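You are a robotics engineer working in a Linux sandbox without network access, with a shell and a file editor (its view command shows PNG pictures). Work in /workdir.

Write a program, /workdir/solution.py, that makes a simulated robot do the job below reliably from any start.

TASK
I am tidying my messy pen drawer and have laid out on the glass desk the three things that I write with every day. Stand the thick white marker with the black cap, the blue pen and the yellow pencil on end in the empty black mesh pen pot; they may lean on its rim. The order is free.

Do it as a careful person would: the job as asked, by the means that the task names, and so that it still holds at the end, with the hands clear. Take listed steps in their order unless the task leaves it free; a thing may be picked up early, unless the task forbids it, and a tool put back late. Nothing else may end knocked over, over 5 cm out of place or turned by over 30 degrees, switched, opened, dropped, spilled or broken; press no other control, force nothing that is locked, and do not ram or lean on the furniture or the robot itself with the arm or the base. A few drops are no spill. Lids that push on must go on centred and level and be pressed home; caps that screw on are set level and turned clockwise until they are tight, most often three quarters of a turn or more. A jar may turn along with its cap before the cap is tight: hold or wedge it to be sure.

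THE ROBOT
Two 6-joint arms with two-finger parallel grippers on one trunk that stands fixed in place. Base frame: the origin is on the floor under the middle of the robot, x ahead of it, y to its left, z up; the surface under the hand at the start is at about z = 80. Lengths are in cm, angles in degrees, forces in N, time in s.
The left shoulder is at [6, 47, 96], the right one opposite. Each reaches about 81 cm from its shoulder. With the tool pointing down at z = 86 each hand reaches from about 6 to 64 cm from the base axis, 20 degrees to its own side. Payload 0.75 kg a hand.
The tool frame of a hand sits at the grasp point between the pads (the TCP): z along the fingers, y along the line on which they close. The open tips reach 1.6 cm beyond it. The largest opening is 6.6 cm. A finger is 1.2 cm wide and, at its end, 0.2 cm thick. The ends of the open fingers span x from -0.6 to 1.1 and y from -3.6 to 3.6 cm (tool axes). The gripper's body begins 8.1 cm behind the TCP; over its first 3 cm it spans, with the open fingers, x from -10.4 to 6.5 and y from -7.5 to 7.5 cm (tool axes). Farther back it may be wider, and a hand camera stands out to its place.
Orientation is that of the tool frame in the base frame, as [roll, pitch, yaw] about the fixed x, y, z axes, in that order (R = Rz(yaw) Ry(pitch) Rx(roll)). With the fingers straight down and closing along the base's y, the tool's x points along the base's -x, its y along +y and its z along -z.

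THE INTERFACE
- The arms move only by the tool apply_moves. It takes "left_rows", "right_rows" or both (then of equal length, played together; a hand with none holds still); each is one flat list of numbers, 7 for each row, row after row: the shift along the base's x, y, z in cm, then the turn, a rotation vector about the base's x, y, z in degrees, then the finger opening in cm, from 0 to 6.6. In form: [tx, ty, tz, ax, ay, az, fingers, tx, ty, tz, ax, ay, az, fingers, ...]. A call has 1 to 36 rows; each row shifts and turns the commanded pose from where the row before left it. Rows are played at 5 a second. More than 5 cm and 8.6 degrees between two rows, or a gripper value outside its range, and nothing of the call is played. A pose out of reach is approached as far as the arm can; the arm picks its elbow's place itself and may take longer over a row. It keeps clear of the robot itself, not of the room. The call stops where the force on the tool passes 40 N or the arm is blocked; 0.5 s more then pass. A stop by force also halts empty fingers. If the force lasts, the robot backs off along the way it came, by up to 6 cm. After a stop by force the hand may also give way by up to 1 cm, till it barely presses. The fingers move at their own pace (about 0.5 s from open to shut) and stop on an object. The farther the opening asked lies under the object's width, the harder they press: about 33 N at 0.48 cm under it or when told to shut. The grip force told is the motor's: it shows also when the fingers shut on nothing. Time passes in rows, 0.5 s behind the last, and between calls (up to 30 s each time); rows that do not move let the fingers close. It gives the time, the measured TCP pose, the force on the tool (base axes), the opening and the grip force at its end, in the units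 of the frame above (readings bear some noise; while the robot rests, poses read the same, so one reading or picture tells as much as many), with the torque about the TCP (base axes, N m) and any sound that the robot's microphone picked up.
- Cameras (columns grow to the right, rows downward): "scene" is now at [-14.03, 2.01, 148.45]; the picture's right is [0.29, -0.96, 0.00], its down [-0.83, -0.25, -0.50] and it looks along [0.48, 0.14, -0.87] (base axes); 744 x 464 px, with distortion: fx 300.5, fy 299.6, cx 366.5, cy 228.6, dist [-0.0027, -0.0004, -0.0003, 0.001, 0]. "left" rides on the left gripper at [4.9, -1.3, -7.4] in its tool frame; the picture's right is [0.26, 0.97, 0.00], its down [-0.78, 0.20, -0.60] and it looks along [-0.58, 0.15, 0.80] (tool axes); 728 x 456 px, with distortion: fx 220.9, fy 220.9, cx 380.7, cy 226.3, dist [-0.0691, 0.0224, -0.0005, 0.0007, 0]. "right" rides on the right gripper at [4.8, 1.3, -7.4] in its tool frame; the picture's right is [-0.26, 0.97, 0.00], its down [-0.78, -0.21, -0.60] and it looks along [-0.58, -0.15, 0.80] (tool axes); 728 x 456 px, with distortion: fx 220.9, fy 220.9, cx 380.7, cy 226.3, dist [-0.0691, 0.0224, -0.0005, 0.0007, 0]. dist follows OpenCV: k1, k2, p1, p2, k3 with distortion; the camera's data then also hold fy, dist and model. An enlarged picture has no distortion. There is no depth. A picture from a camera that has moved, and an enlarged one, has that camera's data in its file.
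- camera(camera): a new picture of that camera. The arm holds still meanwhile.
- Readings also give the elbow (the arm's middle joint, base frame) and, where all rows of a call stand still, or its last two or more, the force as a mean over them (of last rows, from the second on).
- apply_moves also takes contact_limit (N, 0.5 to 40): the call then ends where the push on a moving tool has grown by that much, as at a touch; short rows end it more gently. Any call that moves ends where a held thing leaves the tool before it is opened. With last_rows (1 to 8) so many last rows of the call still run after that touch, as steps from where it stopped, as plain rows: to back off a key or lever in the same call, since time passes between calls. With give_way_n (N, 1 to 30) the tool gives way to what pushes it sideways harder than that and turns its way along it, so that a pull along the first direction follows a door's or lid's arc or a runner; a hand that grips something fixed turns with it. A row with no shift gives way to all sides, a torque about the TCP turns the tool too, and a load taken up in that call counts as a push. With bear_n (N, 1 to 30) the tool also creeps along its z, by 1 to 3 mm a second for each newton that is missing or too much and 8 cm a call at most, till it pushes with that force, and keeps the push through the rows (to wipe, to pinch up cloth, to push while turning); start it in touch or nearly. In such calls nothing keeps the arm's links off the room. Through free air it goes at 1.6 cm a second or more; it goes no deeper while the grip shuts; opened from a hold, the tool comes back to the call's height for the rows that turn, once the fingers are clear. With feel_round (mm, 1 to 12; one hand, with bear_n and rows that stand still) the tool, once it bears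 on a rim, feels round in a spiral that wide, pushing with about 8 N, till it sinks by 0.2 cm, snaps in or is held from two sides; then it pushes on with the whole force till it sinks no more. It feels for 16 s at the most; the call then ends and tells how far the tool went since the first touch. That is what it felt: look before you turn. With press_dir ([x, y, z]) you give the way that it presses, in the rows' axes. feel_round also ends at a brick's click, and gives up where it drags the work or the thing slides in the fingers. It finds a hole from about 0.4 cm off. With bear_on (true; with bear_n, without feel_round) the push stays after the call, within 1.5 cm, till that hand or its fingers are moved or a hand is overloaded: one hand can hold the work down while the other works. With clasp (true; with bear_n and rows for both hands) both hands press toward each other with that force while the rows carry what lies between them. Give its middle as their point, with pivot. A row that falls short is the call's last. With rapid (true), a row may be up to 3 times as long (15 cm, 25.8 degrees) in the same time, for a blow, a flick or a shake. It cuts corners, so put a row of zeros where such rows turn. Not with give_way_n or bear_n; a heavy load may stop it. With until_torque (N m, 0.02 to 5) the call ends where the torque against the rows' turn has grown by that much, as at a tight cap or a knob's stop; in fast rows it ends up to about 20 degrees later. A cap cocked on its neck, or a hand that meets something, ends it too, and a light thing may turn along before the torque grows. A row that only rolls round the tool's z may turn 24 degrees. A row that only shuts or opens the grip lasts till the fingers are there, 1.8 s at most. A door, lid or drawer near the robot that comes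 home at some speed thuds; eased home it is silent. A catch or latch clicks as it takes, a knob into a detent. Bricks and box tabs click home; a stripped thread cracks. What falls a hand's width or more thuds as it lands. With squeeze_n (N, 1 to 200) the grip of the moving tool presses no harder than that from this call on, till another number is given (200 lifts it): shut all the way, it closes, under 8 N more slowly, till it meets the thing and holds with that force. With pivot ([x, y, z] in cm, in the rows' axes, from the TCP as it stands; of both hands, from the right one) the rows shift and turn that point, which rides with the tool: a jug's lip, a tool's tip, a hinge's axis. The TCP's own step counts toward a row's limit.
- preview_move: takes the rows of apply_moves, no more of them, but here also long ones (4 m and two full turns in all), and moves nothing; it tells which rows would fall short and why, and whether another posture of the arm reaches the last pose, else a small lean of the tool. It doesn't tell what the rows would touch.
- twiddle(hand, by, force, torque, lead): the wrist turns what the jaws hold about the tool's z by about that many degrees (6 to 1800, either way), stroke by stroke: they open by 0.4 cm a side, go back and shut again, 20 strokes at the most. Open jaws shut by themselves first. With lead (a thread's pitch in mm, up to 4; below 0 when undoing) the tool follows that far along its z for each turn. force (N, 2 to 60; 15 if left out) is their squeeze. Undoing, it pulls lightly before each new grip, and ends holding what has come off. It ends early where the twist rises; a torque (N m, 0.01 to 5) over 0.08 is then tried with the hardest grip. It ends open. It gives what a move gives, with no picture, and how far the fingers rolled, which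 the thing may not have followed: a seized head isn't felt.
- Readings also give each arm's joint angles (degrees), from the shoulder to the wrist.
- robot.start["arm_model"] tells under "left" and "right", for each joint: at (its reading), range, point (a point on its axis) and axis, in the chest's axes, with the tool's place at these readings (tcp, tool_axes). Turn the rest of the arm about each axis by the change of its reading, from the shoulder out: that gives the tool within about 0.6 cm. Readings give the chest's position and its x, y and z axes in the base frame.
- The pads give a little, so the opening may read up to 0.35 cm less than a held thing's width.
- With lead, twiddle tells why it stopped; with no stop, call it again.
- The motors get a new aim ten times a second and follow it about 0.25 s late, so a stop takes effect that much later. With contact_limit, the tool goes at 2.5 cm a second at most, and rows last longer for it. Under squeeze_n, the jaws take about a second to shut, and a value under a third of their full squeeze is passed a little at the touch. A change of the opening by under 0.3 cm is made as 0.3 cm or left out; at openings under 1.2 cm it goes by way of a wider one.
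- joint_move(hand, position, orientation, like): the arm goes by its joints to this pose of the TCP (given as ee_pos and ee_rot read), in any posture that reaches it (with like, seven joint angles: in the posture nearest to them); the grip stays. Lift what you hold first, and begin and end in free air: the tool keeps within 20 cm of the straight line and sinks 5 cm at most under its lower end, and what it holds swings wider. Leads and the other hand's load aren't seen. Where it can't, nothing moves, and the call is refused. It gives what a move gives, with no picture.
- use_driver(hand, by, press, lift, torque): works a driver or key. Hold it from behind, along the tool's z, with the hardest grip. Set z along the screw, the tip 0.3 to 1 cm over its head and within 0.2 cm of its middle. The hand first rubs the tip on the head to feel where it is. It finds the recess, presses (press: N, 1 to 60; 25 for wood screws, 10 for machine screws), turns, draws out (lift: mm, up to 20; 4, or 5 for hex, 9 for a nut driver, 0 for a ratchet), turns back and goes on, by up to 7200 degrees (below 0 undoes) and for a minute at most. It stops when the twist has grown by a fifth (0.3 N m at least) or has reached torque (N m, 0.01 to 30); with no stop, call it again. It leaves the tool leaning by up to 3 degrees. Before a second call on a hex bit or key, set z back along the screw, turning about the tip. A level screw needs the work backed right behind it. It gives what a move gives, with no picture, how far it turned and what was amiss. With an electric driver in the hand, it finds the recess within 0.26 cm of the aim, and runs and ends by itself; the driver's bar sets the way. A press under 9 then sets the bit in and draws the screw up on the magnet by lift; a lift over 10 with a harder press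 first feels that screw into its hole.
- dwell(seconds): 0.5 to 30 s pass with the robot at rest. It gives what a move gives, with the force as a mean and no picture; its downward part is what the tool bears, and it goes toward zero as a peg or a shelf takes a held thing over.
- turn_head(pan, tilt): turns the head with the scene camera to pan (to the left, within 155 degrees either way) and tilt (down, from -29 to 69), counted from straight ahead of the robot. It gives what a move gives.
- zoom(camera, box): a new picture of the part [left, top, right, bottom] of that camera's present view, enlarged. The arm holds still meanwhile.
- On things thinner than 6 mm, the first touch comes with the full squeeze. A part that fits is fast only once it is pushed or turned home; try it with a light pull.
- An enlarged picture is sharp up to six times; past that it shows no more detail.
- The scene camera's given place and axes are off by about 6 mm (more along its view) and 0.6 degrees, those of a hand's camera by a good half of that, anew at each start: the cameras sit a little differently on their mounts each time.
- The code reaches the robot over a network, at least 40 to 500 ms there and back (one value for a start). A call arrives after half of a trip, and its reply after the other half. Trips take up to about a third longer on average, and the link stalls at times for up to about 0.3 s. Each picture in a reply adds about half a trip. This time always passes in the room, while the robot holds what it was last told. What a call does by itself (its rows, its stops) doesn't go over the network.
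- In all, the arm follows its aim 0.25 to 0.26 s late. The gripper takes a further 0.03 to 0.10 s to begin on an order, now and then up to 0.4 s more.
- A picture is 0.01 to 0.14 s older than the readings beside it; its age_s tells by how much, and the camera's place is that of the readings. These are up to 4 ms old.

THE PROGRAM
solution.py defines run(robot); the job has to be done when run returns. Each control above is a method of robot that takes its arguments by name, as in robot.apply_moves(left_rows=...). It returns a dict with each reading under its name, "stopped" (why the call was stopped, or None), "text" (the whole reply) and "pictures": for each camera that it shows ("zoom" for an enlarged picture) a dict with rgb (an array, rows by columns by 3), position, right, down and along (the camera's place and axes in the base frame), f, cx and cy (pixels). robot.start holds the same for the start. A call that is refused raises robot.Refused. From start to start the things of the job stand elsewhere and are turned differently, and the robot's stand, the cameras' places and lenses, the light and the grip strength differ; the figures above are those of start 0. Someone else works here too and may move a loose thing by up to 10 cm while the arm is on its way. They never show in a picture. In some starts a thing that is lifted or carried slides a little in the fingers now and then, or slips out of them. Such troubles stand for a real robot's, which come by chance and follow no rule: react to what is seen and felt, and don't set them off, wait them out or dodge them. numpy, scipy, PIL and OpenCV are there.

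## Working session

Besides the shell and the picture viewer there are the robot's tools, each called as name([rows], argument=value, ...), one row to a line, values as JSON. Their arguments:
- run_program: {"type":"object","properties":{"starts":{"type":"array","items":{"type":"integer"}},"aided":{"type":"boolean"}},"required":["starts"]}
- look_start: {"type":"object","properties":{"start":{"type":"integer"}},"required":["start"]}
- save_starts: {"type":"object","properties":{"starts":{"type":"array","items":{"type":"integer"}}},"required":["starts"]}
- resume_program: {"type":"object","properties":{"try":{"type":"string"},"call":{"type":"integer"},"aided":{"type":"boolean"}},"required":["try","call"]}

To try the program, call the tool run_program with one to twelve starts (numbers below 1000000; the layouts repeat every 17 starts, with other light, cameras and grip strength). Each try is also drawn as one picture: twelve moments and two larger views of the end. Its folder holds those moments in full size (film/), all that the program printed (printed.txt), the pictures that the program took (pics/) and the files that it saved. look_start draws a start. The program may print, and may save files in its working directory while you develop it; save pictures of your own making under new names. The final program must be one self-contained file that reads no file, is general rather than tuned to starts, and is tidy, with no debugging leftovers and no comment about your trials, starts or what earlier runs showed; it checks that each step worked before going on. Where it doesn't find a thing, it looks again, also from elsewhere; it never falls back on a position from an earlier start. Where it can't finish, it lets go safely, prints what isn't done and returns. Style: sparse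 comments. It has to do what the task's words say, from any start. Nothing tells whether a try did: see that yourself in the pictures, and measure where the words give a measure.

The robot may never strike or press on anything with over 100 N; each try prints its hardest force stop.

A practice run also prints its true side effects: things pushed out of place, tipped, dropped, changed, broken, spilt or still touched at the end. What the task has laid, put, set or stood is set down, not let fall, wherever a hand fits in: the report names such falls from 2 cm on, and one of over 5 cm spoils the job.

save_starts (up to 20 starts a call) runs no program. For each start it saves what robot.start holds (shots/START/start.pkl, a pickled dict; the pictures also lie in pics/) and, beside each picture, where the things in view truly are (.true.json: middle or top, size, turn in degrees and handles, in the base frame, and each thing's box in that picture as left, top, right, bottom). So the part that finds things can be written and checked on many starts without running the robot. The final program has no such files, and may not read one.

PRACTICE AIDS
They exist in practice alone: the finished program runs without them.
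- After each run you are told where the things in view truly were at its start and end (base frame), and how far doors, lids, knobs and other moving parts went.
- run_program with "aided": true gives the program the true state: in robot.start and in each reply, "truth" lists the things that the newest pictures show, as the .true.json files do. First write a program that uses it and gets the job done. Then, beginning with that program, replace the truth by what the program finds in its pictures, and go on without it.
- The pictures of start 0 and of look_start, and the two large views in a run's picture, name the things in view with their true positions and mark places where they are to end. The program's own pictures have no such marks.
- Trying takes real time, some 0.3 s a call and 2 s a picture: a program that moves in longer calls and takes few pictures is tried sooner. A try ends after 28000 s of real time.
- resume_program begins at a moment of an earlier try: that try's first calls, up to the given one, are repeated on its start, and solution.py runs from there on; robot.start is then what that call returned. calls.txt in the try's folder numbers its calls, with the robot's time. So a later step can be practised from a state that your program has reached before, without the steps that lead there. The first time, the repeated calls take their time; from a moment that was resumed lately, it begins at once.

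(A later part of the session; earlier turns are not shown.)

run_program(starts=[500002,500006,500008,500009,500010,500011,500012,500013,500014], aided=false)

```text
start 500002: the program ran to its end; ended at 271 s after 185 calls; force stops 0; side effects: none; picture: runs/022_start500002/film.png
truly, at the start (base frame, cm): marker pen middle [31.7, -15.7, 80.9], turned -9.0 degrees; pen pot top [28.2, -4.7, 80.4], turned -21.0 degrees; pencil middle [33.1, 15.8, 80.4], turned -100.0 degrees; rubber-grip pen middle [47.0, -29.5, 80.5], turned -21.0 degrees; pen pot middle [28.2, -4.7, 84.9], turned -21.0 degrees; computer mouse middle [58.0, 12.0, 82.2], turned -82.0 degrees; mouse mat middle [57.5, 11.5, 80.2], turned -90.0 degrees; dial middle [73.0, 14.0, 84.8], turned to 0.0 degrees (shut 0.0, open 355.0); timer middle [73.0, 14.0, 81.7], turned -100.0 degrees; mobile phone middle [70.0, -9.2, 80.5], turned -115.0 degrees
truly, at the end (base frame, cm): marker pen middle [28.7, -3.2, 86.9], turned 87.0 degrees; pen pot top [28.2, -4.7, 80.4], turned -21.0 degrees; pencil middle [30.0, -3.8, 87.6], turned -118.0 degrees; rubber-grip pen middle [28.1, -5.6, 86.3], turned 142.0 degrees; pen pot middle [28.2, -4.7, 84.9], turned -21.0 degrees; keyboard middle [60.0, 46.5, 81.3], turned -88.0 degrees
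truly, parts that move: dial turns from 0 (shut) to 355 (open) degrees: 0 at the start, 0 to 0 on the way, 0 at the end; yellow order book cover turns from 0 (shut) to 185 (open) degrees: -0 at the start, -0 to -0 on the way, -0 at the end; phone side button slides from 0 (shut) to 1 (open) mm: -0 at the start, -0 to -0 on the way, -0 at the end; top drawer slides from 0 (shut) to 300 (open) mm: 0 at the start, 0 to 0 on the way, 0 at the end
All three were stood in the pot.

start 500006: the program ran to its end; ended at 442 s after 207 calls; force stops 0; side effects: none; picture: runs/022_start500006/film.png
truly, at the start (base frame, cm): marker pen middle [36.7, -17.0, 80.9], turned 159.0 degrees; pen pot top [41.1, 9.3, 80.4], turned 127.0 degrees; pencil middle [27.2, 23.8, 80.4], turned 113.0 degrees; rubber-grip pen middle [47.1, -12.7, 80.5], turned 75.0 degrees; pen pot middle [41.1, 9.3, 84.9], turned 127.0 degrees; computer mouse middle [58.0, 12.0, 82.2], turned -82.0 degrees; mouse mat middle [57.5, 11.5, 80.2], turned -90.0 degrees
truly, at the end (base frame, cm): marker pen middle [41.7, 10.2, 87.2], turned 51.0 degrees; pen pot top [41.1, 9.7, 80.4], turned 126.0 degrees; pencil middle [42.2, 12.4, 88.6], turned -146.0 degrees; rubber-grip pen middle [41.1, 9.0, 86.3], turned 148.0 degrees; pen pot middle [41.1, 9.7, 84.9], turned 126.0 degrees; keyboard middle [60.0, 46.5, 81.3], turned -88.0 degrees
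truly, parts that move: yellow order book cover turns from 0 (shut) to 185 (open) degrees: -0 at the start, -0 to -0 on the way, -0 at the end; dial turns from 0 (shut) to 355 (open) degrees: 0 at the start, 0 to 0 on the way, 0 at the end; computer power button slides from 0 (shut) to 2 (open) mm: -0 at the start, -0 to -0 on the way, -0 at the end; phone side button slides from 0 (shut) to 1 (open) mm: -0 at the start, -0 to -0 on the way, -0 at the end
Setback: the marker is not where it was seen.
Setback: the marker is not where it was seen.
All three were stood in the pot.

start 500008: the program ran to its end; ended at 281 s after 190 calls; force stops 0; side effects: none; picture: runs/022_start500008/film.png
truly, at the start (base frame, cm): marker pen middle [40.4, -28.3, 80.9], turned 17.0 degrees; pen pot top [37.5, -6.0, 80.4], turned -78.0 degrees; pencil middle [38.9, 21.0, 80.4], turned 151.0 degrees; rubber-grip pen middle [60.2, -16.6, 80.5], turned 119.0 degrees; pen pot middle [37.5, -6.0, 84.9], turned -78.0 degrees; computer mouse middle [63.0, 12.0, 82.2], turned -82.0 degrees; mouse mat middle [62.5, 11.5, 80.2], turned -90.0 degrees
truly, at the end (base frame, cm): marker pen middle [37.5, -4.6, 86.9], turned 87.0 degrees; pen pot top [37.5, -5.9, 80.4], turned -78.0 degrees; pencil middle [35.2, -6.0, 87.9], turned 51.0 degrees; rubber-grip pen middle [37.4, -7.0, 86.3], turned 23.0 degrees; pen pot middle [37.5, -5.9, 84.9], turned -78.0 degrees
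truly, parts that move: yellow order book cover turns from 0 (shut) to 185 (open) degrees: -0 at the start, -0 to -0 on the way, -0 at the end; top drawer slides from 0 (shut) to 300 (open) mm: 0 at the start, 0 to 0 on the way, 0 at the end; dial turns from 0 (shut) to 355 (open) degrees: 0 at the start, 0 to 0 on the way, 0 at the end; red hardback notebook cover turns from 0 (shut) to 185 (open) degrees: -0 at the start, -0 to -0 on the way, -0 at the end; computer power button slides from 0 (shut) to 2 (open) mm: -0 at the start, -0 to -0 on the way, -0 at the end; phone side button slides from 0 (shut) to 1 (open) mm: -0 at the start, -0 to -0 on the way, -0 at the end
All three were stood in the pot.

start 500009: the program ran to its end; ended at 381 s after 246 calls; force stops 0; side effects: none; picture: runs/022_start500009/film.png
truly, at the start (base frame, cm): marker pen middle [46.2, -26.3, 80.9], turned 92.0 degrees; pen pot top [43.6, -10.7, 80.4], turned 96.0 degrees; pencil middle [42.3, 12.7, 80.4], turned -131.0 degrees; rubber-grip pen middle [57.2, -23.9, 80.5], turned -170.0 degrees; pen pot middle [43.6, -10.7, 84.9], turned 96.0 degrees; computer mouse middle [63.0, 7.0, 82.2], turned -82.0 degrees; mobile phone middle [75.0, -14.3, 80.5], turned -115.0 degrees; mouse mat middle [62.5, 6.5, 80.2], turned -90.0 degrees
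truly, at the end (base frame, cm): marker pen middle [44.2, -9.2, 87.0], turned -115.0 degrees; pen pot top [43.7, -10.6, 80.4], turned 97.0 degrees; pencil middle [43.0, -8.9, 87.7], turned 81.0 degrees; rubber-grip pen middle [43.2, -11.3, 86.3], turned -2.0 degrees; pen pot middle [43.7, -10.6, 84.9], turned 97.0 degrees
truly, parts that move: yellow order book cover turns from 0 (shut) to 185 (open) degrees: -0 at the start, -0 to -0 on the way, -0 at the end; top drawer slides from 0 (shut) to 300 (open) mm: 0 at the start, 0 to 0 on the way, 0 at the end; red hardback notebook cover turns from 0 (shut) to 185 (open) degrees: -0 at the start, -0 to -0 on the way, -0 at the end; maroon notebook cover turns from 0 (shut) to 180 (open) degrees: 0 at the start, 0 to 0 on the way, 0 at the end; dial turns from 0 (shut) to 355 (open) degrees: 0 at the start, 0 to 0 on the way, 0 at the end; computer power button slides from 0 (shut) to 2 (open) mm: -0 at the start, -0 to -0 on the way, -0 at the end; phone side button slides from 0 (shut) to 1 (open) mm: -0 at the start, -0 to -0 on the way, -0 at the end
Setback: the marker is not where it was seen.
Setback: the blue pen left the fingers.
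Setback: the pencil left the fingers.
All three were stood in the pot.

start 500010: the program ran to its end; ended at 329 s after 179 calls; force stops 0; side effects: none; picture: runs/022_start500010/film.png
truly, at the start (base frame, cm): marker pen middle [22.6, -10.2, 80.9], turned 89.0 degrees; pen pot top [38.4, -6.7, 80.4], turned 62.0 degrees; pencil middle [29.6, 3.2, 80.4], turned 18.0 degrees; rubber-grip pen middle [52.2, -9.9, 80.5], turned 137.0 degrees; pen pot middle [38.4, -6.7, 84.9], turned 62.0 degrees; computer mouse middle [58.0, 12.0, 82.2], turned -82.0 degrees; mouse mat middle [57.5, 11.5, 80.2], turned -90.0 degrees
truly, at the end (base frame, cm): marker pen middle [39.5, -7.6, 86.8], turned -64.0 degrees; pen pot top [38.4, -6.6, 80.4], turned 63.0 degrees; pencil middle [37.2, -4.8, 87.8], turned -102.0 degrees; rubber-grip pen middle [37.8, -7.2, 86.3], turned 105.0 degrees; pen pot middle [38.4, -6.6, 84.9], turned 63.0 degrees; keyboard middle [60.0, 46.5, 81.3], turned -88.0 degrees
truly, parts that move: yellow order book cover turns from 0 (shut) to 185 (open) degrees: -0 at the start, -0 to -0 on the way, -0 at the end; dial turns from 0 (shut) to 355 (open) degrees: 0 at the start, 0 to 0 on the way, 0 at the end; phone side button slides from 0 (shut) to 1 (open) mm: -0 at the start, -0 to -0 on the way, -0 at the end; computer power button slides from 0 (shut) to 2 (open) mm: -0 at the start, -0 to -0 on the way, -0 at the end
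All three were stood in the pot.

start 500011: the program ran to its end; ended at 288 s after 195 calls; force stops 0; side effects: none; picture: runs/022_start500011/film.png
truly, at the start (base frame, cm): marker pen middle [27.4, -30.6, 80.9], turned -17.0 degrees; pen pot top [41.4, -3.8, 80.4], turned 97.0 degrees; pencil middle [22.5, 17.2, 80.4], turned 94.0 degrees; rubber-grip pen middle [48.4, -15.6, 80.5], turned 175.0 degrees; pen pot middle [41.4, -3.8, 84.9], turned 97.0 degrees; computer mouse middle [58.0, 12.0, 82.2], turned -82.0 degrees; mouse mat middle [57.5, 11.5, 80.2], turned -90.0 degrees; dial middle [73.0, 14.0, 84.8], turned to 0.0 degrees (shut 0.0, open 355.0); mobile phone middle [70.0, -9.2, 80.5], turned -115.0 degrees
truly, at the end (base frame, cm): marker pen middle [40.9, -2.1, 87.1], turned 111.0 degrees; pen pot top [41.4, -3.8, 80.4], turned 97.0 degrees; pencil middle [41.6, -5.6, 87.6], turned 63.0 degrees; rubber-grip pen middle [41.8, -3.4, 86.2], turned -141.0 degrees; keyboard middle [60.0, 46.5, 81.3], turned -88.0 degrees; pen pot middle [41.4, -3.8, 84.9], turned 97.0 degrees
truly, parts that move: dial turns from 0 (shut) to 355 (open) degrees: 0 at the start, 0 to 0 on the way, 0 at the end; yellow order book cover turns from 0 (shut) to 185 (open) degrees: -0 at the start, -0 to -0 on the way, -0 at the end; top drawer slides from 0 (shut) to 300 (open) mm: 0 at the start, 0 to 0 on the way, 0 at the end; computer power button slides from 0 (shut) to 2 (open) mm: -0 at the start, -0 to -0 on the way, -0 at the end; phone side button slides from 0 (shut) to 1 (open) mm: -0 at the start, -0 to -0 on the way, -0 at the end; maroon notebook cover turns from 0 (shut) to 180 (open) degrees: 0 at the start, 0 to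 0 on the way, 0 at the end
Setback: the marker is not where it was seen.
All three were stood in the pot.

start 500012: the program ran to its end; ended at 321 s after 176 calls; force stops 0; side effects: none; picture: runs/022_start500012/film.png
truly, at the start (base frame, cm): marker pen middle [44.3, -28.9, 80.9], turned 62.0 degrees; pen pot top [43.9, -7.9, 80.4], turned 13.0 degrees; pencil middle [32.2, 0.9, 80.4], turned 115.0 degrees; rubber-grip pen middle [57.0, -19.2, 80.5], turned -152.0 degrees; pen pot middle [43.9, -7.9, 84.9], turned 13.0 degrees; computer mouse middle [63.0, 12.0, 82.2], turned -82.0 degrees; mouse mat middle [62.5, 11.5, 80.2], turned -90.0 degrees
truly, at the end (base frame, cm): marker pen middle [42.9, -6.7, 86.9], turned -60.0 degrees; pen pot top [43.9, -7.9, 80.4], turned 13.0 degrees; pencil middle [45.7, -6.5, 87.9], turned 84.0 degrees; rubber-grip pen middle [44.5, -8.7, 86.4], turned -114.0 degrees; pen pot middle [43.9, -7.9, 84.9], turned 13.0 degrees
truly, parts that move: yellow order book cover turns from 0 (shut) to 185 (open) degrees: -0 at the start, -0 to -0 on the way, -0 at the end; top drawer slides from 0 (shut) to 300 (open) mm: 0 at the start, 0 to 0 on the way, 0 at the end; dial turns from 0 (shut) to 355 (open) degrees: 0 at the start, 0 to 0 on the way, 0 at the end; computer power button slides from 0 (shut) to 2 (open) mm: -0 at the start, -0 to -0 on the way, -0 at the end; maroon notebook cover turns from 0 (shut) to 180 (open) degrees: 0 at the start, 0 to 0 on the way, 0 at the end; red hardback notebook cover turns from 0 (shut) to 185 (open) degrees: -0 at the start, -0 to -0 on the way, -0 at the end; phone side button slides from 0 (shut) to 1 (open) mm: -0 at the start, -0 to -0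 on the way, -0 at the end
All three were stood in the pot.

start 500013: the program ran to its end; ended at 369 s after 192 calls; force stops 0; side effects: none; picture: runs/022_start500013/film.png
truly, at the start (base frame, cm): marker pen middle [25.8, -29.2, 80.9], turned -58.0 degrees; pen pot top [39.5, -9.2, 80.4], turned -28.0 degrees; pencil middle [28.2, 11.7, 80.4], turned -64.0 degrees; rubber-grip pen middle [49.6, -24.7, 80.5], turned -165.0 degrees; pen pot middle [39.5, -9.2, 84.9], turned -28.0 degrees; computer mouse middle [58.0, 7.0, 82.2], turned -82.0 degrees; mouse mat middle [57.5, 6.5, 80.2], turned -90.0 degrees; mobile phone middle [70.0, -14.2, 80.5], turned -115.0 degrees
truly, at the end (base frame, cm): marker pen middle [39.8, -8.1, 86.8], turned -95.0 degrees; pen pot top [39.5, -9.3, 80.4], turned -28.0 degrees; pencil middle [40.9, -7.8, 87.8], turned 84.0 degrees; rubber-grip pen middle [38.8, -10.5, 86.4], turned -58.0 degrees; pen pot middle [39.5, -9.3, 84.9], turned -28.0 degrees; keyboard middle [60.0, 41.5, 81.3], turned -88.0 degrees
truly, parts that move: yellow order book cover turns from 0 (shut) to 185 (open) degrees: -0 at the start, -0 to -0 on the way, -0 at the end; dial turns from 0 (shut) to 355 (open) degrees: 0 at the start, 0 to 0 on the way, 0 at the end; computer power button slides from 0 (shut) to 2 (open) mm: -0 at the start, -0 to -0 on the way, -0 at the end; maroon notebook cover turns from 0 (shut) to 180 (open) degrees: 0 at the start, 0 to 0 on the way, 0 at the end; top drawer slides from 0 (shut) to 300 (open) mm: 0 at the start, 0 to 0 on the way, 0 at the end
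Setback: the marker is not where it was seen.
All three were stood in the pot.

start 500014: the program ran to its end; ended at 323 s after 185 calls; force stops 0; side effects: none; picture: runs/022_start500014/film.png
truly, at the start (base frame, cm): marker pen middle [32.0, -31.6, 80.9], turned -101.0 degrees; pen pot top [27.4, -11.3, 80.4], turned 124.0 degrees; pencil middle [35.8, -2.9, 80.4], turned 171.0 degrees; rubber-grip pen middle [46.7, -13.7, 80.5], turned 173.0 degrees; pen pot middle [27.4, -11.3, 84.9], turned 124.0 degrees; computer mouse middle [58.0, 7.0, 82.2], turned -82.0 degrees; mouse mat middle [57.5, 6.5, 80.2], turned -90.0 degrees
truly, at the end (base frame, cm): marker pen middle [26.9, -10.6, 86.5], turned -90.0 degrees; pen pot top [27.4, -11.2, 80.4], turned 123.0 degrees; pencil middle [26.4, -13.2, 87.8], turned 110.0 degrees; rubber-grip pen middle [28.5, -10.7, 86.4], turned -86.0 degrees; pen pot middle [27.4, -11.2, 84.9], turned 123.0 degrees; keyboard middle [60.0, 41.5, 81.3], turned -88.0 degrees
truly, parts that move: yellow order book cover turns from 0 (shut) to 185 (open) degrees: -0 at the start, -0 to -0 on the way, -0 at the end; phone side button slides from 0 (shut) to 1 (open) mm: -0 at the start, -0 to -0 on the way, -0 at the end; dial turns from 0 (shut) to 355 (open) degrees: 0 at the start, 0 to 0 on the way, 0 at the end
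All three were stood in the pot.
```

run_program(starts=[500015,500016,500017,500018,500019,500020,500021,500022,500023,500024,500025,500026], aided=false)

```text
start 500015: the program ran to its end; ended at 284 s after 173 calls; force stops 0; side effects: none; picture: runs/023_start500015/film.png
truly, at the start (base frame, cm): marker pen middle [25.7, -16.6, 80.9], turned -154.0 degrees; pen pot top [36.9, 2.0, 80.4], turned -85.0 degrees; pencil middle [38.5, 18.7, 80.4], turned -62.0 degrees; rubber-grip pen middle [46.9, -15.1, 80.5], turned -27.0 degrees; pen pot middle [36.9, 2.0, 84.9], turned -85.0 degrees; computer mouse middle [58.0, 12.0, 82.2], turned -82.0 degrees; mouse mat middle [57.5, 11.5, 80.2], turned -90.0 degrees; dial middle [73.0, 14.0, 84.8], turned to 0.0 degrees (shut 0.0, open 355.0); timer middle [73.0, 14.0, 81.7], turned -100.0 degrees
truly, at the end (base frame, cm): marker pen middle [36.5, 3.7, 87.0], turned -81.0 degrees; pen pot top [36.9, 2.0, 80.4], turned -85.0 degrees; pencil middle [35.0, 1.4, 87.7], turned -27.0 degrees; rubber-grip pen middle [36.9, 1.3, 86.2], turned 45.0 degrees; keyboard middle [60.0, 46.5, 81.3], turned -88.0 degrees; pen pot middle [36.9, 2.0, 84.9], turned -85.0 degrees
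truly, parts that move: dial turns from 0 (shut) to 355 (open) degrees: 0 at the start, 0 to 0 on the way, 0 at the end; yellow order book cover turns from 0 (shut) to 185 (open) degrees: -0 at the start, -0 to -0 on the way, -0 at the end; computer power button slides from 0 (shut) to 2 (open) mm: -0 at the start, -0 to -0 on the way, -0 at the end; phone side button slides from 0 (shut) to 1 (open) mm: -0 at the start, -0 to -0 on the way, -0 at the end
All three were stood in the pot.

start 500016: the program ran to its end; ended at 291 s after 173 calls; force stops 0; side effects: none; picture: runs/023_start500016/film.png
truly, at the start (base frame, cm): marker pen middle [34.9, -30.6, 80.9], turned 99.0 degrees; pen pot top [31.0, -4.7, 80.4], turned 106.0 degrees; pencil middle [36.2, 12.1, 80.4], turned -134.0 degrees; rubber-grip pen middle [47.6, -15.3, 80.5], turned 39.0 degrees; pen pot middle [31.0, -4.7, 84.9], turned 106.0 degrees; computer mouse middle [58.0, 12.0, 82.2], turned -82.0 degrees; mouse mat middle [57.5, 11.5, 80.2], turned -90.0 degrees; dial middle [73.0, 14.0, 84.8], turned to 0.0 degrees (shut 0.0, open 355.0); mobile phone middle [70.0, -9.3, 80.5], turned -115.0 degrees; timer middle [73.0, 14.0, 81.7], turned -100.0 degrees
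truly, at the end (base frame, cm): marker pen middle [32.0, -3.8, 86.8], turned -108.0 degrees; pen pot top [31.1, -4.6, 80.4], turned 106.0 degrees; pencil middle [29.7, -5.5, 87.5], turned 63.0 degrees; rubber-grip pen middle [31.0, -5.6, 86.3], turned 152.0 degrees; pen pot middle [31.1, -4.6, 84.9], turned 106.0 degrees; keyboard middle [60.0, 46.5, 81.3], turned -88.0 degrees
truly, parts that move: dial turns from 0 (shut) to 355 (open) degrees: 0 at the start, 0 to 0 on the way, 0 at the end; yellow order book cover turns from 0 (shut) to 185 (open) degrees: -0 at the start, -0 to -0 on the way, -0 at the end; top drawer slides from 0 (shut) to 300 (open) mm: 0 at the start, 0 to 0 on the way, 0 at the end; computer power button slides from 0 (shut) to 2 (open) mm: -0 at the start, -0 to -0 on the way, -0 at the end
All three were stood in the pot.

start 500017: the program ran to its end; ended at 323 s after 182 calls; force stops 0; side effects: none; picture: runs/023_start500017/film.png
truly, at the start (base frame, cm): marker pen middle [35.4, -31.1, 80.9], turned -44.0 degrees; pen pot top [38.4, -1.7, 80.4], turned 143.0 degrees; pencil middle [28.1, 17.1, 80.4], turned -176.0 degrees; rubber-grip pen middle [45.0, -17.4, 80.5], turned 172.0 degrees; pen pot middle [38.4, -1.7, 84.9], turned 143.0 degrees; computer mouse middle [58.0, 12.0, 82.2], turned -82.0 degrees; mouse mat middle [57.5, 11.5, 80.2], turned -90.0 degrees; mobile phone middle [70.0, -9.3, 80.5], turned -115.0 degrees
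truly, at the end (base frame, cm): marker pen middle [37.9, -1.2, 86.6], turned 104.0 degrees; pen pot top [38.4, -1.6, 80.4], turned 144.0 degrees; pencil middle [40.0, -2.3, 87.5], turned 128.0 degrees; rubber-grip pen middle [39.7, -3.5, 87.1], turned -101.0 degrees; pen pot middle [38.4, -1.6, 84.9], turned 144.0 degrees; keyboard middle [60.0, 46.5, 81.3], turned -88.0 degrees
truly, parts that move: yellow order book cover turns from 0 (shut) to 185 (open) degrees: -0 at the start, -0 to -0 on the way, -0 at the end; top drawer slides from 0 (shut) to 300 (open) mm: 0 at the start, 0 to 0 on the way, 0 at the end; dial turns from 0 (shut) to 355 (open) degrees: 0 at the start, 0 to 0 on the way, 0 at the end; computer power button slides from 0 (shut) to 2 (open) mm: -0 at the start, -0 to -0 on the way, -0 at the end; phone side button slides from 0 (shut) to 1 (open) mm: -0 at the start, -0 to -0 on the way, -0 at the end
All three were stood in the pot.

start 500018: the program ran to its end; ended at 292 s after 185 calls; force stops 0; side effects: none; picture: runs/023_start500018/film.png
truly, at the start (base frame, cm): marker pen middle [29.8, -19.3, 80.9], turned -123.0 degrees; pen pot top [42.1, 4.4, 80.4], turned -102.0 degrees; pencil middle [34.9, 20.3, 80.4], turned -25.0 degrees; rubber-grip pen middle [52.5, -10.3, 80.5], turned -61.0 degrees; pen pot middle [42.1, 4.4, 84.9], turned -102.0 degrees; computer mouse middle [63.0, 12.0, 82.2], turned -82.0 degrees; mouse mat middle [62.5, 11.5, 80.2], turned -90.0 degrees; dial middle [78.0, 14.0, 84.8], turned to 0.0 degrees (shut 0.0, open 355.0)
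truly, at the end (base frame, cm): marker pen middle [43.5, 5.2, 87.0], turned -164.0 degrees; pen pot top [42.1, 4.4, 80.4], turned -103.0 degrees; pencil middle [40.7, 3.0, 87.7], turned 87.0 degrees; rubber-grip pen middle [41.6, 4.9, 86.3], turned 107.0 degrees; pen pot middle [42.1, 4.4, 84.9], turned -103.0 degrees
truly, parts that move: dial turns from 0 (shut) to 355 (open) degrees: 0 at the start, 0 to 0 on the way, 0 at the end; yellow order book cover turns from 0 (shut) to 185 (open) degrees: -0 at the start, -0 to -0 on the way, -0 at the end; computer power button slides from 0 (shut) to 2 (open) mm: -0 at the start, -0 to -0 on the way, -0 at the end; phone side button slides from 0 (shut) to 1 (open) mm: -0 at the start, -0 to -0 on the way, -0 at the end
All three were stood in the pot.

start 500019: the program ran to its end; ended at 310 s after 172 calls; force stops 0; side effects: none; picture: runs/023_start500019/film.png
truly, at the start (base frame, cm): marker pen middle [31.7, -15.7, 80.9], turned -9.0 degrees; pen pot top [28.2, -4.7, 80.4], turned -21.0 degrees; pencil middle [33.1, 15.8, 80.4], turned -100.0 degrees; rubber-grip pen middle [47.0, -29.5, 80.5], turned -21.0 degrees; pen pot middle [28.2, -4.7, 84.9], turned -21.0 degrees; computer mouse middle [58.0, 12.0, 82.2], turned -82.0 degrees; mouse mat middle [57.5, 11.5, 80.2], turned -90.0 degrees; dial middle [73.0, 14.0, 84.8], turned to 0.0 degrees (shut 0.0, open 355.0); mobile phone middle [70.0, -9.3, 80.5], turned -115.0 degrees; timer middle [73.0, 14.0, 81.7], turned -100.0 degrees
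truly, at the end (base frame, cm): marker pen middle [29.1, -3.3, 86.9], turned 78.0 degrees; pen pot top [28.2, -4.6, 80.4], turned -22.0 degrees; pencil middle [26.6, -5.3, 87.5], turned 54.0 degrees; rubber-grip pen middle [28.3, -5.3, 86.3], turned 139.0 degrees; pen pot middle [28.2, -4.6, 84.9], turned -22.0 degrees; keyboard middle [60.0, 46.5, 81.3], turned -88.0 degrees
truly, parts that move: dial turns from 0 (shut) to 355 (open) degrees: 0 at the start, 0 to 0 on the way, 0 at the end; yellow order book cover turns from 0 (shut) to 185 (open) degrees: -0 at the start, -0 to -0 on the way, -0 at the end; phone side button slides from 0 (shut) to 1 (open) mm: -0 at the start, -0 to -0 on the way, -0 at the end; top drawer slides from 0 (shut) to 300 (open) mm: 0 at the start, 0 to 0 on the way, 0 at the end; maroon notebook cover turns from 0 (shut) to 180 (open) degrees: 0 at the start, 0 to 0 on the way, 0 at the end
All three were stood in the pot.

start 500020: the program ran to its end; ended at 377 s after 234 calls; force stops 0; side effects: none; picture: runs/023_start500020/film.png
truly, at the start (base frame, cm): marker pen middle [35.4, -23.4, 80.9], turned -68.0 degrees; pen pot top [32.9, -8.8, 80.4], turned -178.0 degrees; pencil middle [36.1, 16.9, 80.4], turned 36.0 degrees; rubber-grip pen middle [50.3, -21.7, 80.5], turned 69.0 degrees; pen pot middle [32.9, -8.8, 84.9], turned -178.0 degrees; computer mouse middle [58.0, 12.0, 82.2], turned -82.0 degrees; mouse mat middle [57.5, 11.5, 80.2], turned -90.0 degrees
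truly, at the end (base frame, cm): marker pen middle [33.2, -7.3, 86.9], turned 70.0 degrees; pen pot top [32.9, -8.7, 80.4], turned -178.0 degrees; pencil middle [31.3, -10.0, 87.7], turned -7.0 degrees; rubber-grip pen middle [32.4, -9.3, 86.3], turned -8.0 degrees; pen pot middle [32.9, -8.7, 84.9], turned -178.0 degrees; keyboard middle [60.0, 46.5, 81.3], turned -88.0 degrees
truly, parts that move: yellow order book cover turns from 0 (shut) to 185 (open) degrees: -0 at the start, -0 to -0 on the way, -0 at the end; dial turns from 0 (shut) to 355 (open) degrees: 0 at the start, 0 to 0 on the way, 0 at the end; red hardback notebook cover turns from 0 (shut) to 185 (open) degrees: -0 at the start, -0 to -0 on the way, -0 at the end; maroon notebook cover turns from 0 (shut) to 180 (open) degrees: 0 at the start, 0 to 0 on the way, 0 at the end; top drawer slides from 0 (shut) to 300 (open) mm: 0 at the start, 0 to 0 on the way, 0 at the end; phone side button slides from 0 (shut) to 1 (open) mm: -0 at the start, -0 to -0 on the way, -0 at the end
Setback: the marker has been moved.
Setback: the pencil left the fingers.
Setback: the pencil left the fingers.
All three were stood in the pot.

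start 500021: the program ran to its end; ended at 337 s after 191 calls; force stops 0; side effects: none; picture: runs/023_start500021/film.png
truly, at the start (base frame, cm): marker pen middle [27.4, -13.9, 80.9], turned 96.0 degrees; pen pot top [36.8, 17.4, 80.4], turned -86.0 degrees; pencil middle [25.7, 22.4, 80.4], turned -123.0 degrees; rubber-grip pen middle [44.0, -10.9, 80.5], turned -92.0 degrees; pen pot middle [36.8, 17.4, 84.9], turned -86.0 degrees; computer mouse middle [58.0, 22.0, 82.2], turned -82.0 degrees; mouse mat middle [57.5, 21.5, 80.2], turned -90.0 degrees; mobile phone middle [70.0, 0.8, 80.5], turned -115.0 degrees; yellow order book cover middle [60.1, 0.1, 63.0], turned to -0.0 degrees (shut 0.0, open 185.0); yellow order book middle [59.7, 0.0, 62.5], turned -6.0 degrees
truly, at the end (base frame, cm): marker pen middle [38.2, 18.6, 87.0], turned 28.0 degrees; pen pot top [36.8, 17.4, 80.4], turned -86.0 degrees; pencil middle [37.2, 15.4, 87.8], turned -42.0 degrees; rubber-grip pen middle [36.2, 17.5, 86.3], turned 150.0 degrees; pen pot middle [36.8, 17.4, 84.9], turned -86.0 degrees; computer mouse middle [58.0, 22.0, 82.2], turned -82.0 degrees; mouse mat middle [57.5, 21.5, 80.2], turned -90.0 degrees
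truly, parts that move: yellow order book cover turns from 0 (shut) to 185 (open) degrees: -0 at the start, -0 to -0 on the way, -0 at the end; computer power button slides from 0 (shut) to 2 (open) mm: -0 at the start, -0 to -0 on the way, -0 at the end; dial turns from 0 (shut) to 355 (open) degrees: 0 at the start, 0 to 0 on the way, 0 at the end; maroon notebook cover turns from 0 (shut) to 180 (open) degrees: 0 at the start, 0 to 0 on the way, 0 at the end; red hardback notebook cover turns from 0 (shut) to 185 (open) degrees: -0 at the start, -0 to -0 on the way, -0 at the end; top drawer slides from 0 (shut) to 300 (open) mm: 0 at the start, 0 to 0 on the way, 0 at the end; phone side button slides from 0 (shut) to 1 (open) mm: -0 at the start, -0 to -0 on the way, -0 at the end
All three were stood in the pot.

start 500022: the program ran to its end; ended at 319 s after 185 calls; force stops 0; side effects: none; picture: runs/023_start500022/film.png
truly, at the start (base frame, cm): marker pen middle [32.0, -6.0, 80.9], turned 2.0 degrees; pen pot top [50.8, -0.1, 80.4], turned -96.0 degrees; pencil middle [27.1, 9.8, 80.4], turned 48.0 degrees; rubber-grip pen middle [47.0, -21.9, 80.5], turned 4.0 degrees; pen pot middle [50.8, -0.1, 84.9], turned -96.0 degrees; computer mouse middle [58.0, 17.0, 82.2], turned -82.0 degrees; mouse mat middle [57.5, 16.5, 80.2], turned -90.0 degrees; dial middle [73.0, 19.0, 84.8], turned to 0.0 degrees (shut 0.0, open 355.0); mobile phone middle [70.0, -4.3, 80.5], turned -115.0 degrees; timer middle [73.0, 19.0, 81.7], turned -100.0 degrees
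truly, at the end (base frame, cm): marker pen middle [49.7, -1.1, 87.0], turned 27.0 degrees; pen pot top [51.1, 0.1, 80.4], turned -96.0 degrees; pencil middle [52.2, 1.7, 87.7], turned 87.0 degrees; rubber-grip pen middle [51.4, -0.3, 86.3], turned 89.0 degrees; keyboard middle [60.0, 51.5, 81.3], turned -88.0 degrees; computer mouse middle [58.0, 17.0, 82.2], turned -82.0 degrees
truly, parts that move: dial turns from 0 (shut) to 355 (open) degrees: 0 at the start, 0 to 0 on the way, 0 at the end; yellow order book cover turns from 0 (shut) to 185 (open) degrees: -0 at the start, -0 to -0 on the way, -0 at the end; phone side button slides from 0 (shut) to 1 (open) mm: -0 at the start, -0 to -0 on the way, -0 at the end; computer power button slides from 0 (shut) to 2 (open) mm: -0 at the start, -0 to -0 on the way, -0 at the end; top drawer slides from 0 (shut) to 300 (open) mm: 0 at the start, 0 to 0 on the way, 0 at the end; tablet cover turns from 0 (shut) to 180 (open) degrees: -0 at the start, -0 to -0 on the way, -0 at the end
Setback: the fingers missed the pencil.
All three were stood in the pot.

start 500023: the program ran to its end; ended at 331 s after 184 calls; force stops 0; side effects: none; picture: runs/023_start500023/film.png
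truly, at the start (base frame, cm): marker pen middle [36.7, -17.0, 80.9], turned 159.0 degrees; pen pot top [41.1, 9.3, 80.4], turned 127.0 degrees; pencil middle [27.2, 23.8, 80.4], turned 113.0 degrees; rubber-grip pen middle [47.1, -12.7, 80.5], turned 75.0 degrees; pen pot middle [41.1, 9.3, 84.9], turned 127.0 degrees; computer mouse middle [58.0, 12.0, 82.2], turned -82.0 degrees; mouse mat middle [57.5, 11.5, 80.2], turned -90.0 degrees; mobile phone middle [70.0, -9.2, 80.5], turned -115.0 degrees
truly, at the end (base frame, cm): marker pen middle [42.0, 9.6, 87.2], turned 44.0 degrees; pen pot top [41.1, 9.3, 80.4], turned 127.0 degrees; pencil middle [42.2, 10.9, 87.6], turned -162.0 degrees; rubber-grip pen middle [41.3, 8.3, 86.3], turned 171.0 degrees; pen pot middle [41.1, 9.3, 84.9], turned 127.0 degrees; keyboard middle [60.0, 46.5, 81.3], turned -88.0 degrees
truly, parts that move: yellow order book cover turns from 0 (shut) to 185 (open) degrees: -0 at the start, -0 to -0 on the way, -0 at the end; dial turns from 0 (shut) to 355 (open) degrees: 0 at the start, 0 to 0 on the way, 0 at the end; computer power button slides from 0 (shut) to 2 (open) mm: -0 at the start, -0 to -0 on the way, -0 at the end; phone side button slides from 0 (shut) to 1 (open) mm: -0 at the start, -0 to -0 on the way, -0 at the end
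Setback: the pencil is not where it was seen.
All three were stood in the pot.

start 500024: the program ran to its end; ended at 303 s after 180 calls; force stops 0; side effects: none; picture: runs/023_start500024/film.png
truly, at the start (base frame, cm): marker pen middle [45.7, -23.4, 80.9], turned -112.0 degrees; pen pot top [44.9, -7.9, 80.4], turned -123.0 degrees; pencil middle [45.8, 12.3, 80.4], turned -125.0 degrees; rubber-grip pen middle [61.3, -18.6, 80.5], turned -159.0 degrees; pen pot middle [44.9, -7.9, 84.9], turned -123.0 degrees; computer mouse middle [63.0, 17.0, 82.2], turned -82.0 degrees; mouse mat middle [62.5, 16.5, 80.2], turned -90.0 degrees
truly, at the end (base frame, cm): marker pen middle [44.6, -6.5, 86.9], turned 118.0 degrees; pen pot top [44.9, -7.8, 80.4], turned -123.0 degrees; pencil middle [43.5, -9.3, 87.7], turned 86.0 degrees; rubber-grip pen middle [45.8, -8.5, 86.3], turned 20.0 degrees; pen pot middle [44.9, -7.8, 84.9], turned -123.0 degrees
truly, parts that move: yellow order book cover turns from 0 (shut) to 185 (open) degrees: -0 at the start, -0 to -0 on the way, -0 at the end; top drawer slides from 0 (shut) to 300 (open) mm: 0 at the start, 0 to 0 on the way, 0 at the end; dial turns from 0 (shut) to 355 (open) degrees: 0 at the start, 0 to 0 on the way, 0 at the end; computer power button slides from 0 (shut) to 2 (open) mm: -0 at the start, -0 to -0 on the way, -0 at the end; phone side button slides from 0 (shut) to 1 (open) mm: -0 at the start, -0 to -0 on the way, -0 at the end; red hardback notebook cover turns from 0 (shut) to 185 (open) degrees: -0 at the start, -0 to -0 on the way, -0 at the end
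All three were stood in the pot.

start 500025: the program ran to its end; ended at 348 s after 190 calls; force stops 0; side effects: none; picture: runs/023_start500025/film.png
truly, at the start (base frame, cm): marker pen middle [40.4, -28.3, 80.9], turned 17.0 degrees; pen pot top [37.5, -6.0, 80.4], turned -78.0 degrees; pencil middle [38.9, 21.0, 80.4], turned 151.0 degrees; rubber-grip pen middle [60.2, -16.6, 80.5], turned 119.0 degrees; pen pot middle [37.5, -6.0, 84.9], turned -78.0 degrees; computer mouse middle [63.0, 12.0, 82.2], turned -82.0 degrees; mouse mat middle [62.5, 11.5, 80.2], turned -90.0 degrees
truly, at the end (base frame, cm): marker pen middle [37.3, -4.5, 86.9], turned 86.0 degrees; pen pot top [37.6, -6.0, 80.4], turned -78.0 degrees; pencil middle [36.2, -7.5, 87.7], turned 5.0 degrees; rubber-grip pen middle [37.0, -6.5, 86.3], turned 4.0 degrees; pen pot middle [37.6, -6.0, 84.9], turned -78.0 degrees
truly, parts that move: yellow order book cover turns from 0 (shut) to 185 (open) degrees: -0 at the start, -0 to -0 on the way, -0 at the end; top drawer slides from 0 (shut) to 300 (open) mm: 0 at the start, 0 to 0 on the way, 0 at the end; dial turns from 0 (shut) to 355 (open) degrees: 0 at the start, 0 to 0 on the way, 0 at the end; maroon notebook cover turns from 0 (shut) to 180 (open) degrees: 0 at the start, 0 to 0 on the way, 0 at the end; phone side button slides from 0 (shut) to 1 (open) mm: -0 at the start, -0 to -0 on the way, -0 at the end
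All three were stood in the pot.

start 500026: the program ran to its end; ended at 290 s after 196 calls; force stops 0; side effects: none; picture: runs/023_start500026/film.png
truly, at the start (base frame, cm): marker pen middle [46.2, -26.3, 80.9], turned 93.0 degrees; pen pot top [43.6, -10.7, 80.4], turned 96.0 degrees; pencil middle [42.3, 12.7, 80.4], turned -131.0 degrees; rubber-grip pen middle [57.2, -23.9, 80.5], turned -170.0 degrees; pen pot middle [43.6, -10.7, 84.9], turned 96.0 degrees; computer mouse middle [63.0, 7.0, 82.2], turned -82.0 degrees; mouse mat middle [62.5, 6.5, 80.2], turned -90.0 degrees
truly, at the end (base frame, cm): marker pen middle [43.2, -9.1, 86.9], turned -88.0 degrees; pen pot top [43.6, -10.6, 80.4], turned 96.0 degrees; pencil middle [45.7, -9.6, 87.9], turned 74.0 degrees; rubber-grip pen middle [44.1, -11.5, 86.4], turned -119.0 degrees; pen pot middle [43.6, -10.6, 84.9], turned 96.0 degrees
truly, parts that move: yellow order book cover turns from 0 (shut) to 185 (open) degrees: -0 at the start, -0 to -0 on the way, -0 at the end; top drawer slides from 0 (shut) to 300 (open) mm: 0 at the start, 0 to 0 on the way, 0 at the end; dial turns from 0 (shut) to 355 (open) degrees: 0 at the start, 0 to 0 on the way, 0 at the end; computer power button slides from 0 (shut) to 2 (open) mm: -0 at the start, -0 to -0 on the way, -0 at the end; phone side button slides from 0 (shut) to 1 (open) mm: -0 at the start, -0 to -0 on the way, -0 at the end; maroon notebook cover turns from 0 (shut) to 180 (open) degrees: 0 at the start, 0 to 0 on the way, 0 at the end; red hardback notebook cover turns from 0 (shut) to 185 (open) degrees: -0 at the start, -0 to -0 on the way, -0 at the end
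All three were stood in the pot.
```

```bash
cd /workdir && ls -d runs/02[23]* && for d in runs/022* runs/023*; do cmp solution.py $d/solution.py && echo same $d; done; wc -l solution.py; python -m py_compile solution.py && echo ok; grep -nE "open\(|truth|pickle|imwrite|\.save\(" solution.py; grep -n "#" solution.py | head -50
```

```text
runs/022_start500002
runs/022_start500006
runs/022_start500008
runs/022_start500009
runs/022_start500010
runs/022_start500011
runs/022_start500012
runs/022_start500013
runs/022_start500014
runs/023_start500015
runs/023_start500016
runs/023_start500017
runs/023_start500018
runs/023_start500019
runs/023_start500020
runs/023_start500021
runs/023_start500022
runs/023_start500023
runs/023_start500024
runs/023_start500025
runs/023_start500026
same runs/022_start500002
same runs/022_start500006
same runs/022_start500008
same runs/022_start500009
same runs/022_start500010
same runs/022_start500011
same runs/022_start500012
same runs/022_start500013
same runs/022_start500014
same runs/023_start500015
same runs/023_start500016
same runs/023_start500017
same runs/023_start500018
same runs/023_start500019
same runs/023_start500020
same runs/023_start500021
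same runs/023_start500022
same runs/023_start500023
same runs/023_start500024
same runs/023_start500025
same runs/023_start500026
1289 solution.py
ok
21:# zones: (colour, from, to) along the pen; grips: distance of the grip from either end.
94:# ---------------------------------------------------------------- seeing
112:        # Where red or green is clipped and blue is not, the colour is warmer than it shows.
179:        # A highlight may wash the colour out of one of the three.
331:        # Shifts along the other view's line of sight show in this view alone.
411:# ---------------------------------------------------------------- planning
413:# top: the end to be gripped; side: +1 with the hand's camera under the leaning tool, -1 with it on top.
416:# eye: the scene camera's place; standing and lying: the ends of each pen.
542:        # The pen stays leaning this way, which hinders a hand that brings a short pen from that side.
636:# ---------------------------------------------------------------- moving
656:        self.held = None  # the ends of the held pen, in the tool frame
657:        self.slack = SLACK  # how much of a move down the joints' friction may still swallow
744:                # Near full stretch the joints' friction alone can read as a push.
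814:# ---------------------------------------------------------------- the job
844:        self.tried_grasps = {pen: [] for pen in PENS}  # (ends, arm, top)
847:    # ---- getting about
877:    # ---- finding things
969:                # The scene camera places things more exactly.
1027:    # ---- taking a pen
1035:            # An enlarged picture is exposed for the desk rather than for the dark fingers.
1096:            # The lower finger rises as it closes, so the hand has to follow it down.
1123:            # Something is in the way of this grasp.
1137:    # ---- standing it in the pot
1202:            # Seen through the mesh, the pen's place is less sure than before.
1234:    # ---- the whole of it
```

View /workdir/runs/023_start500020/film.png

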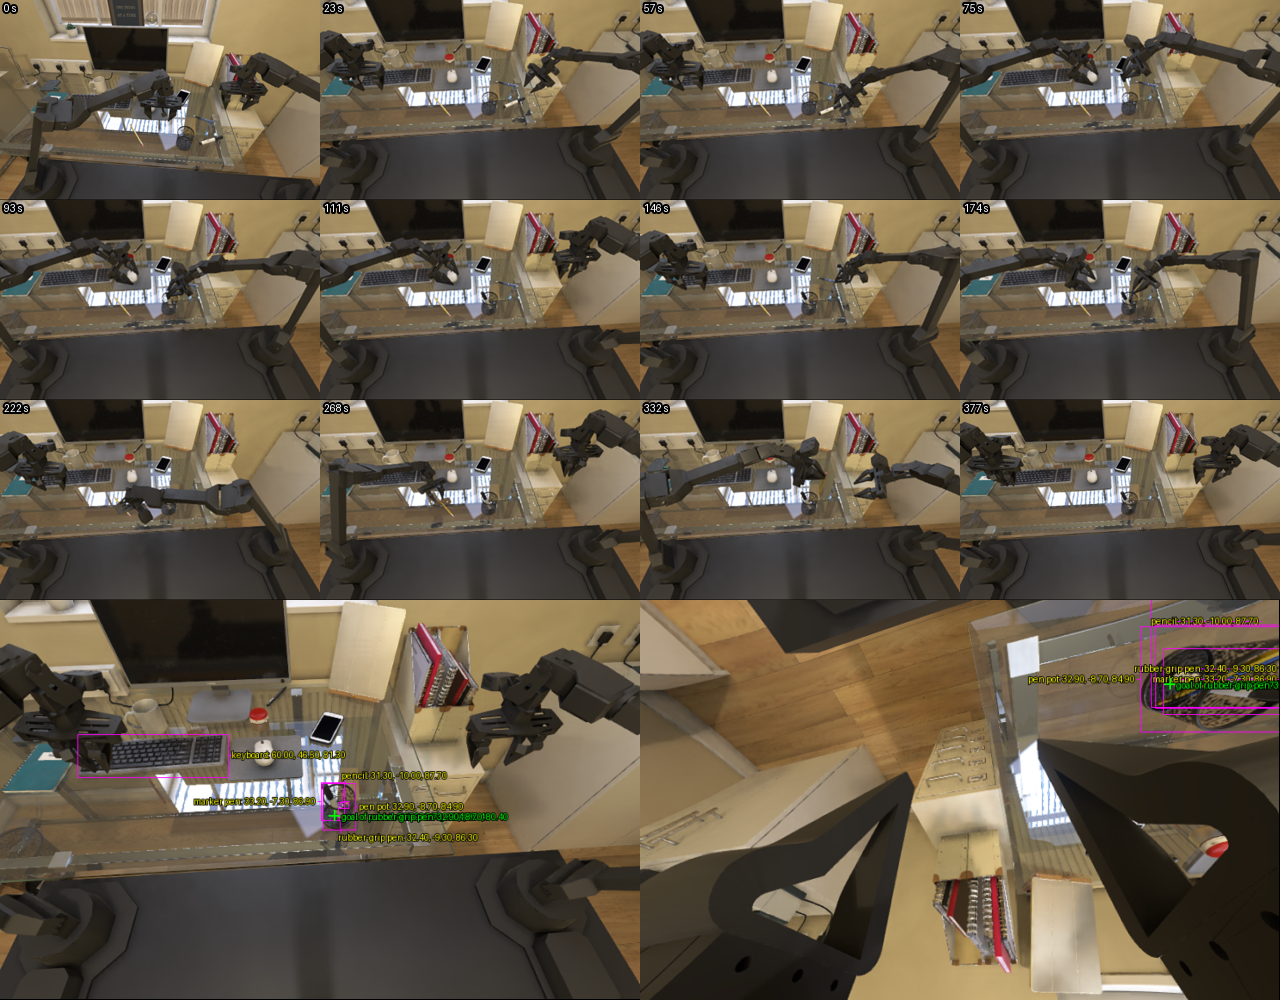

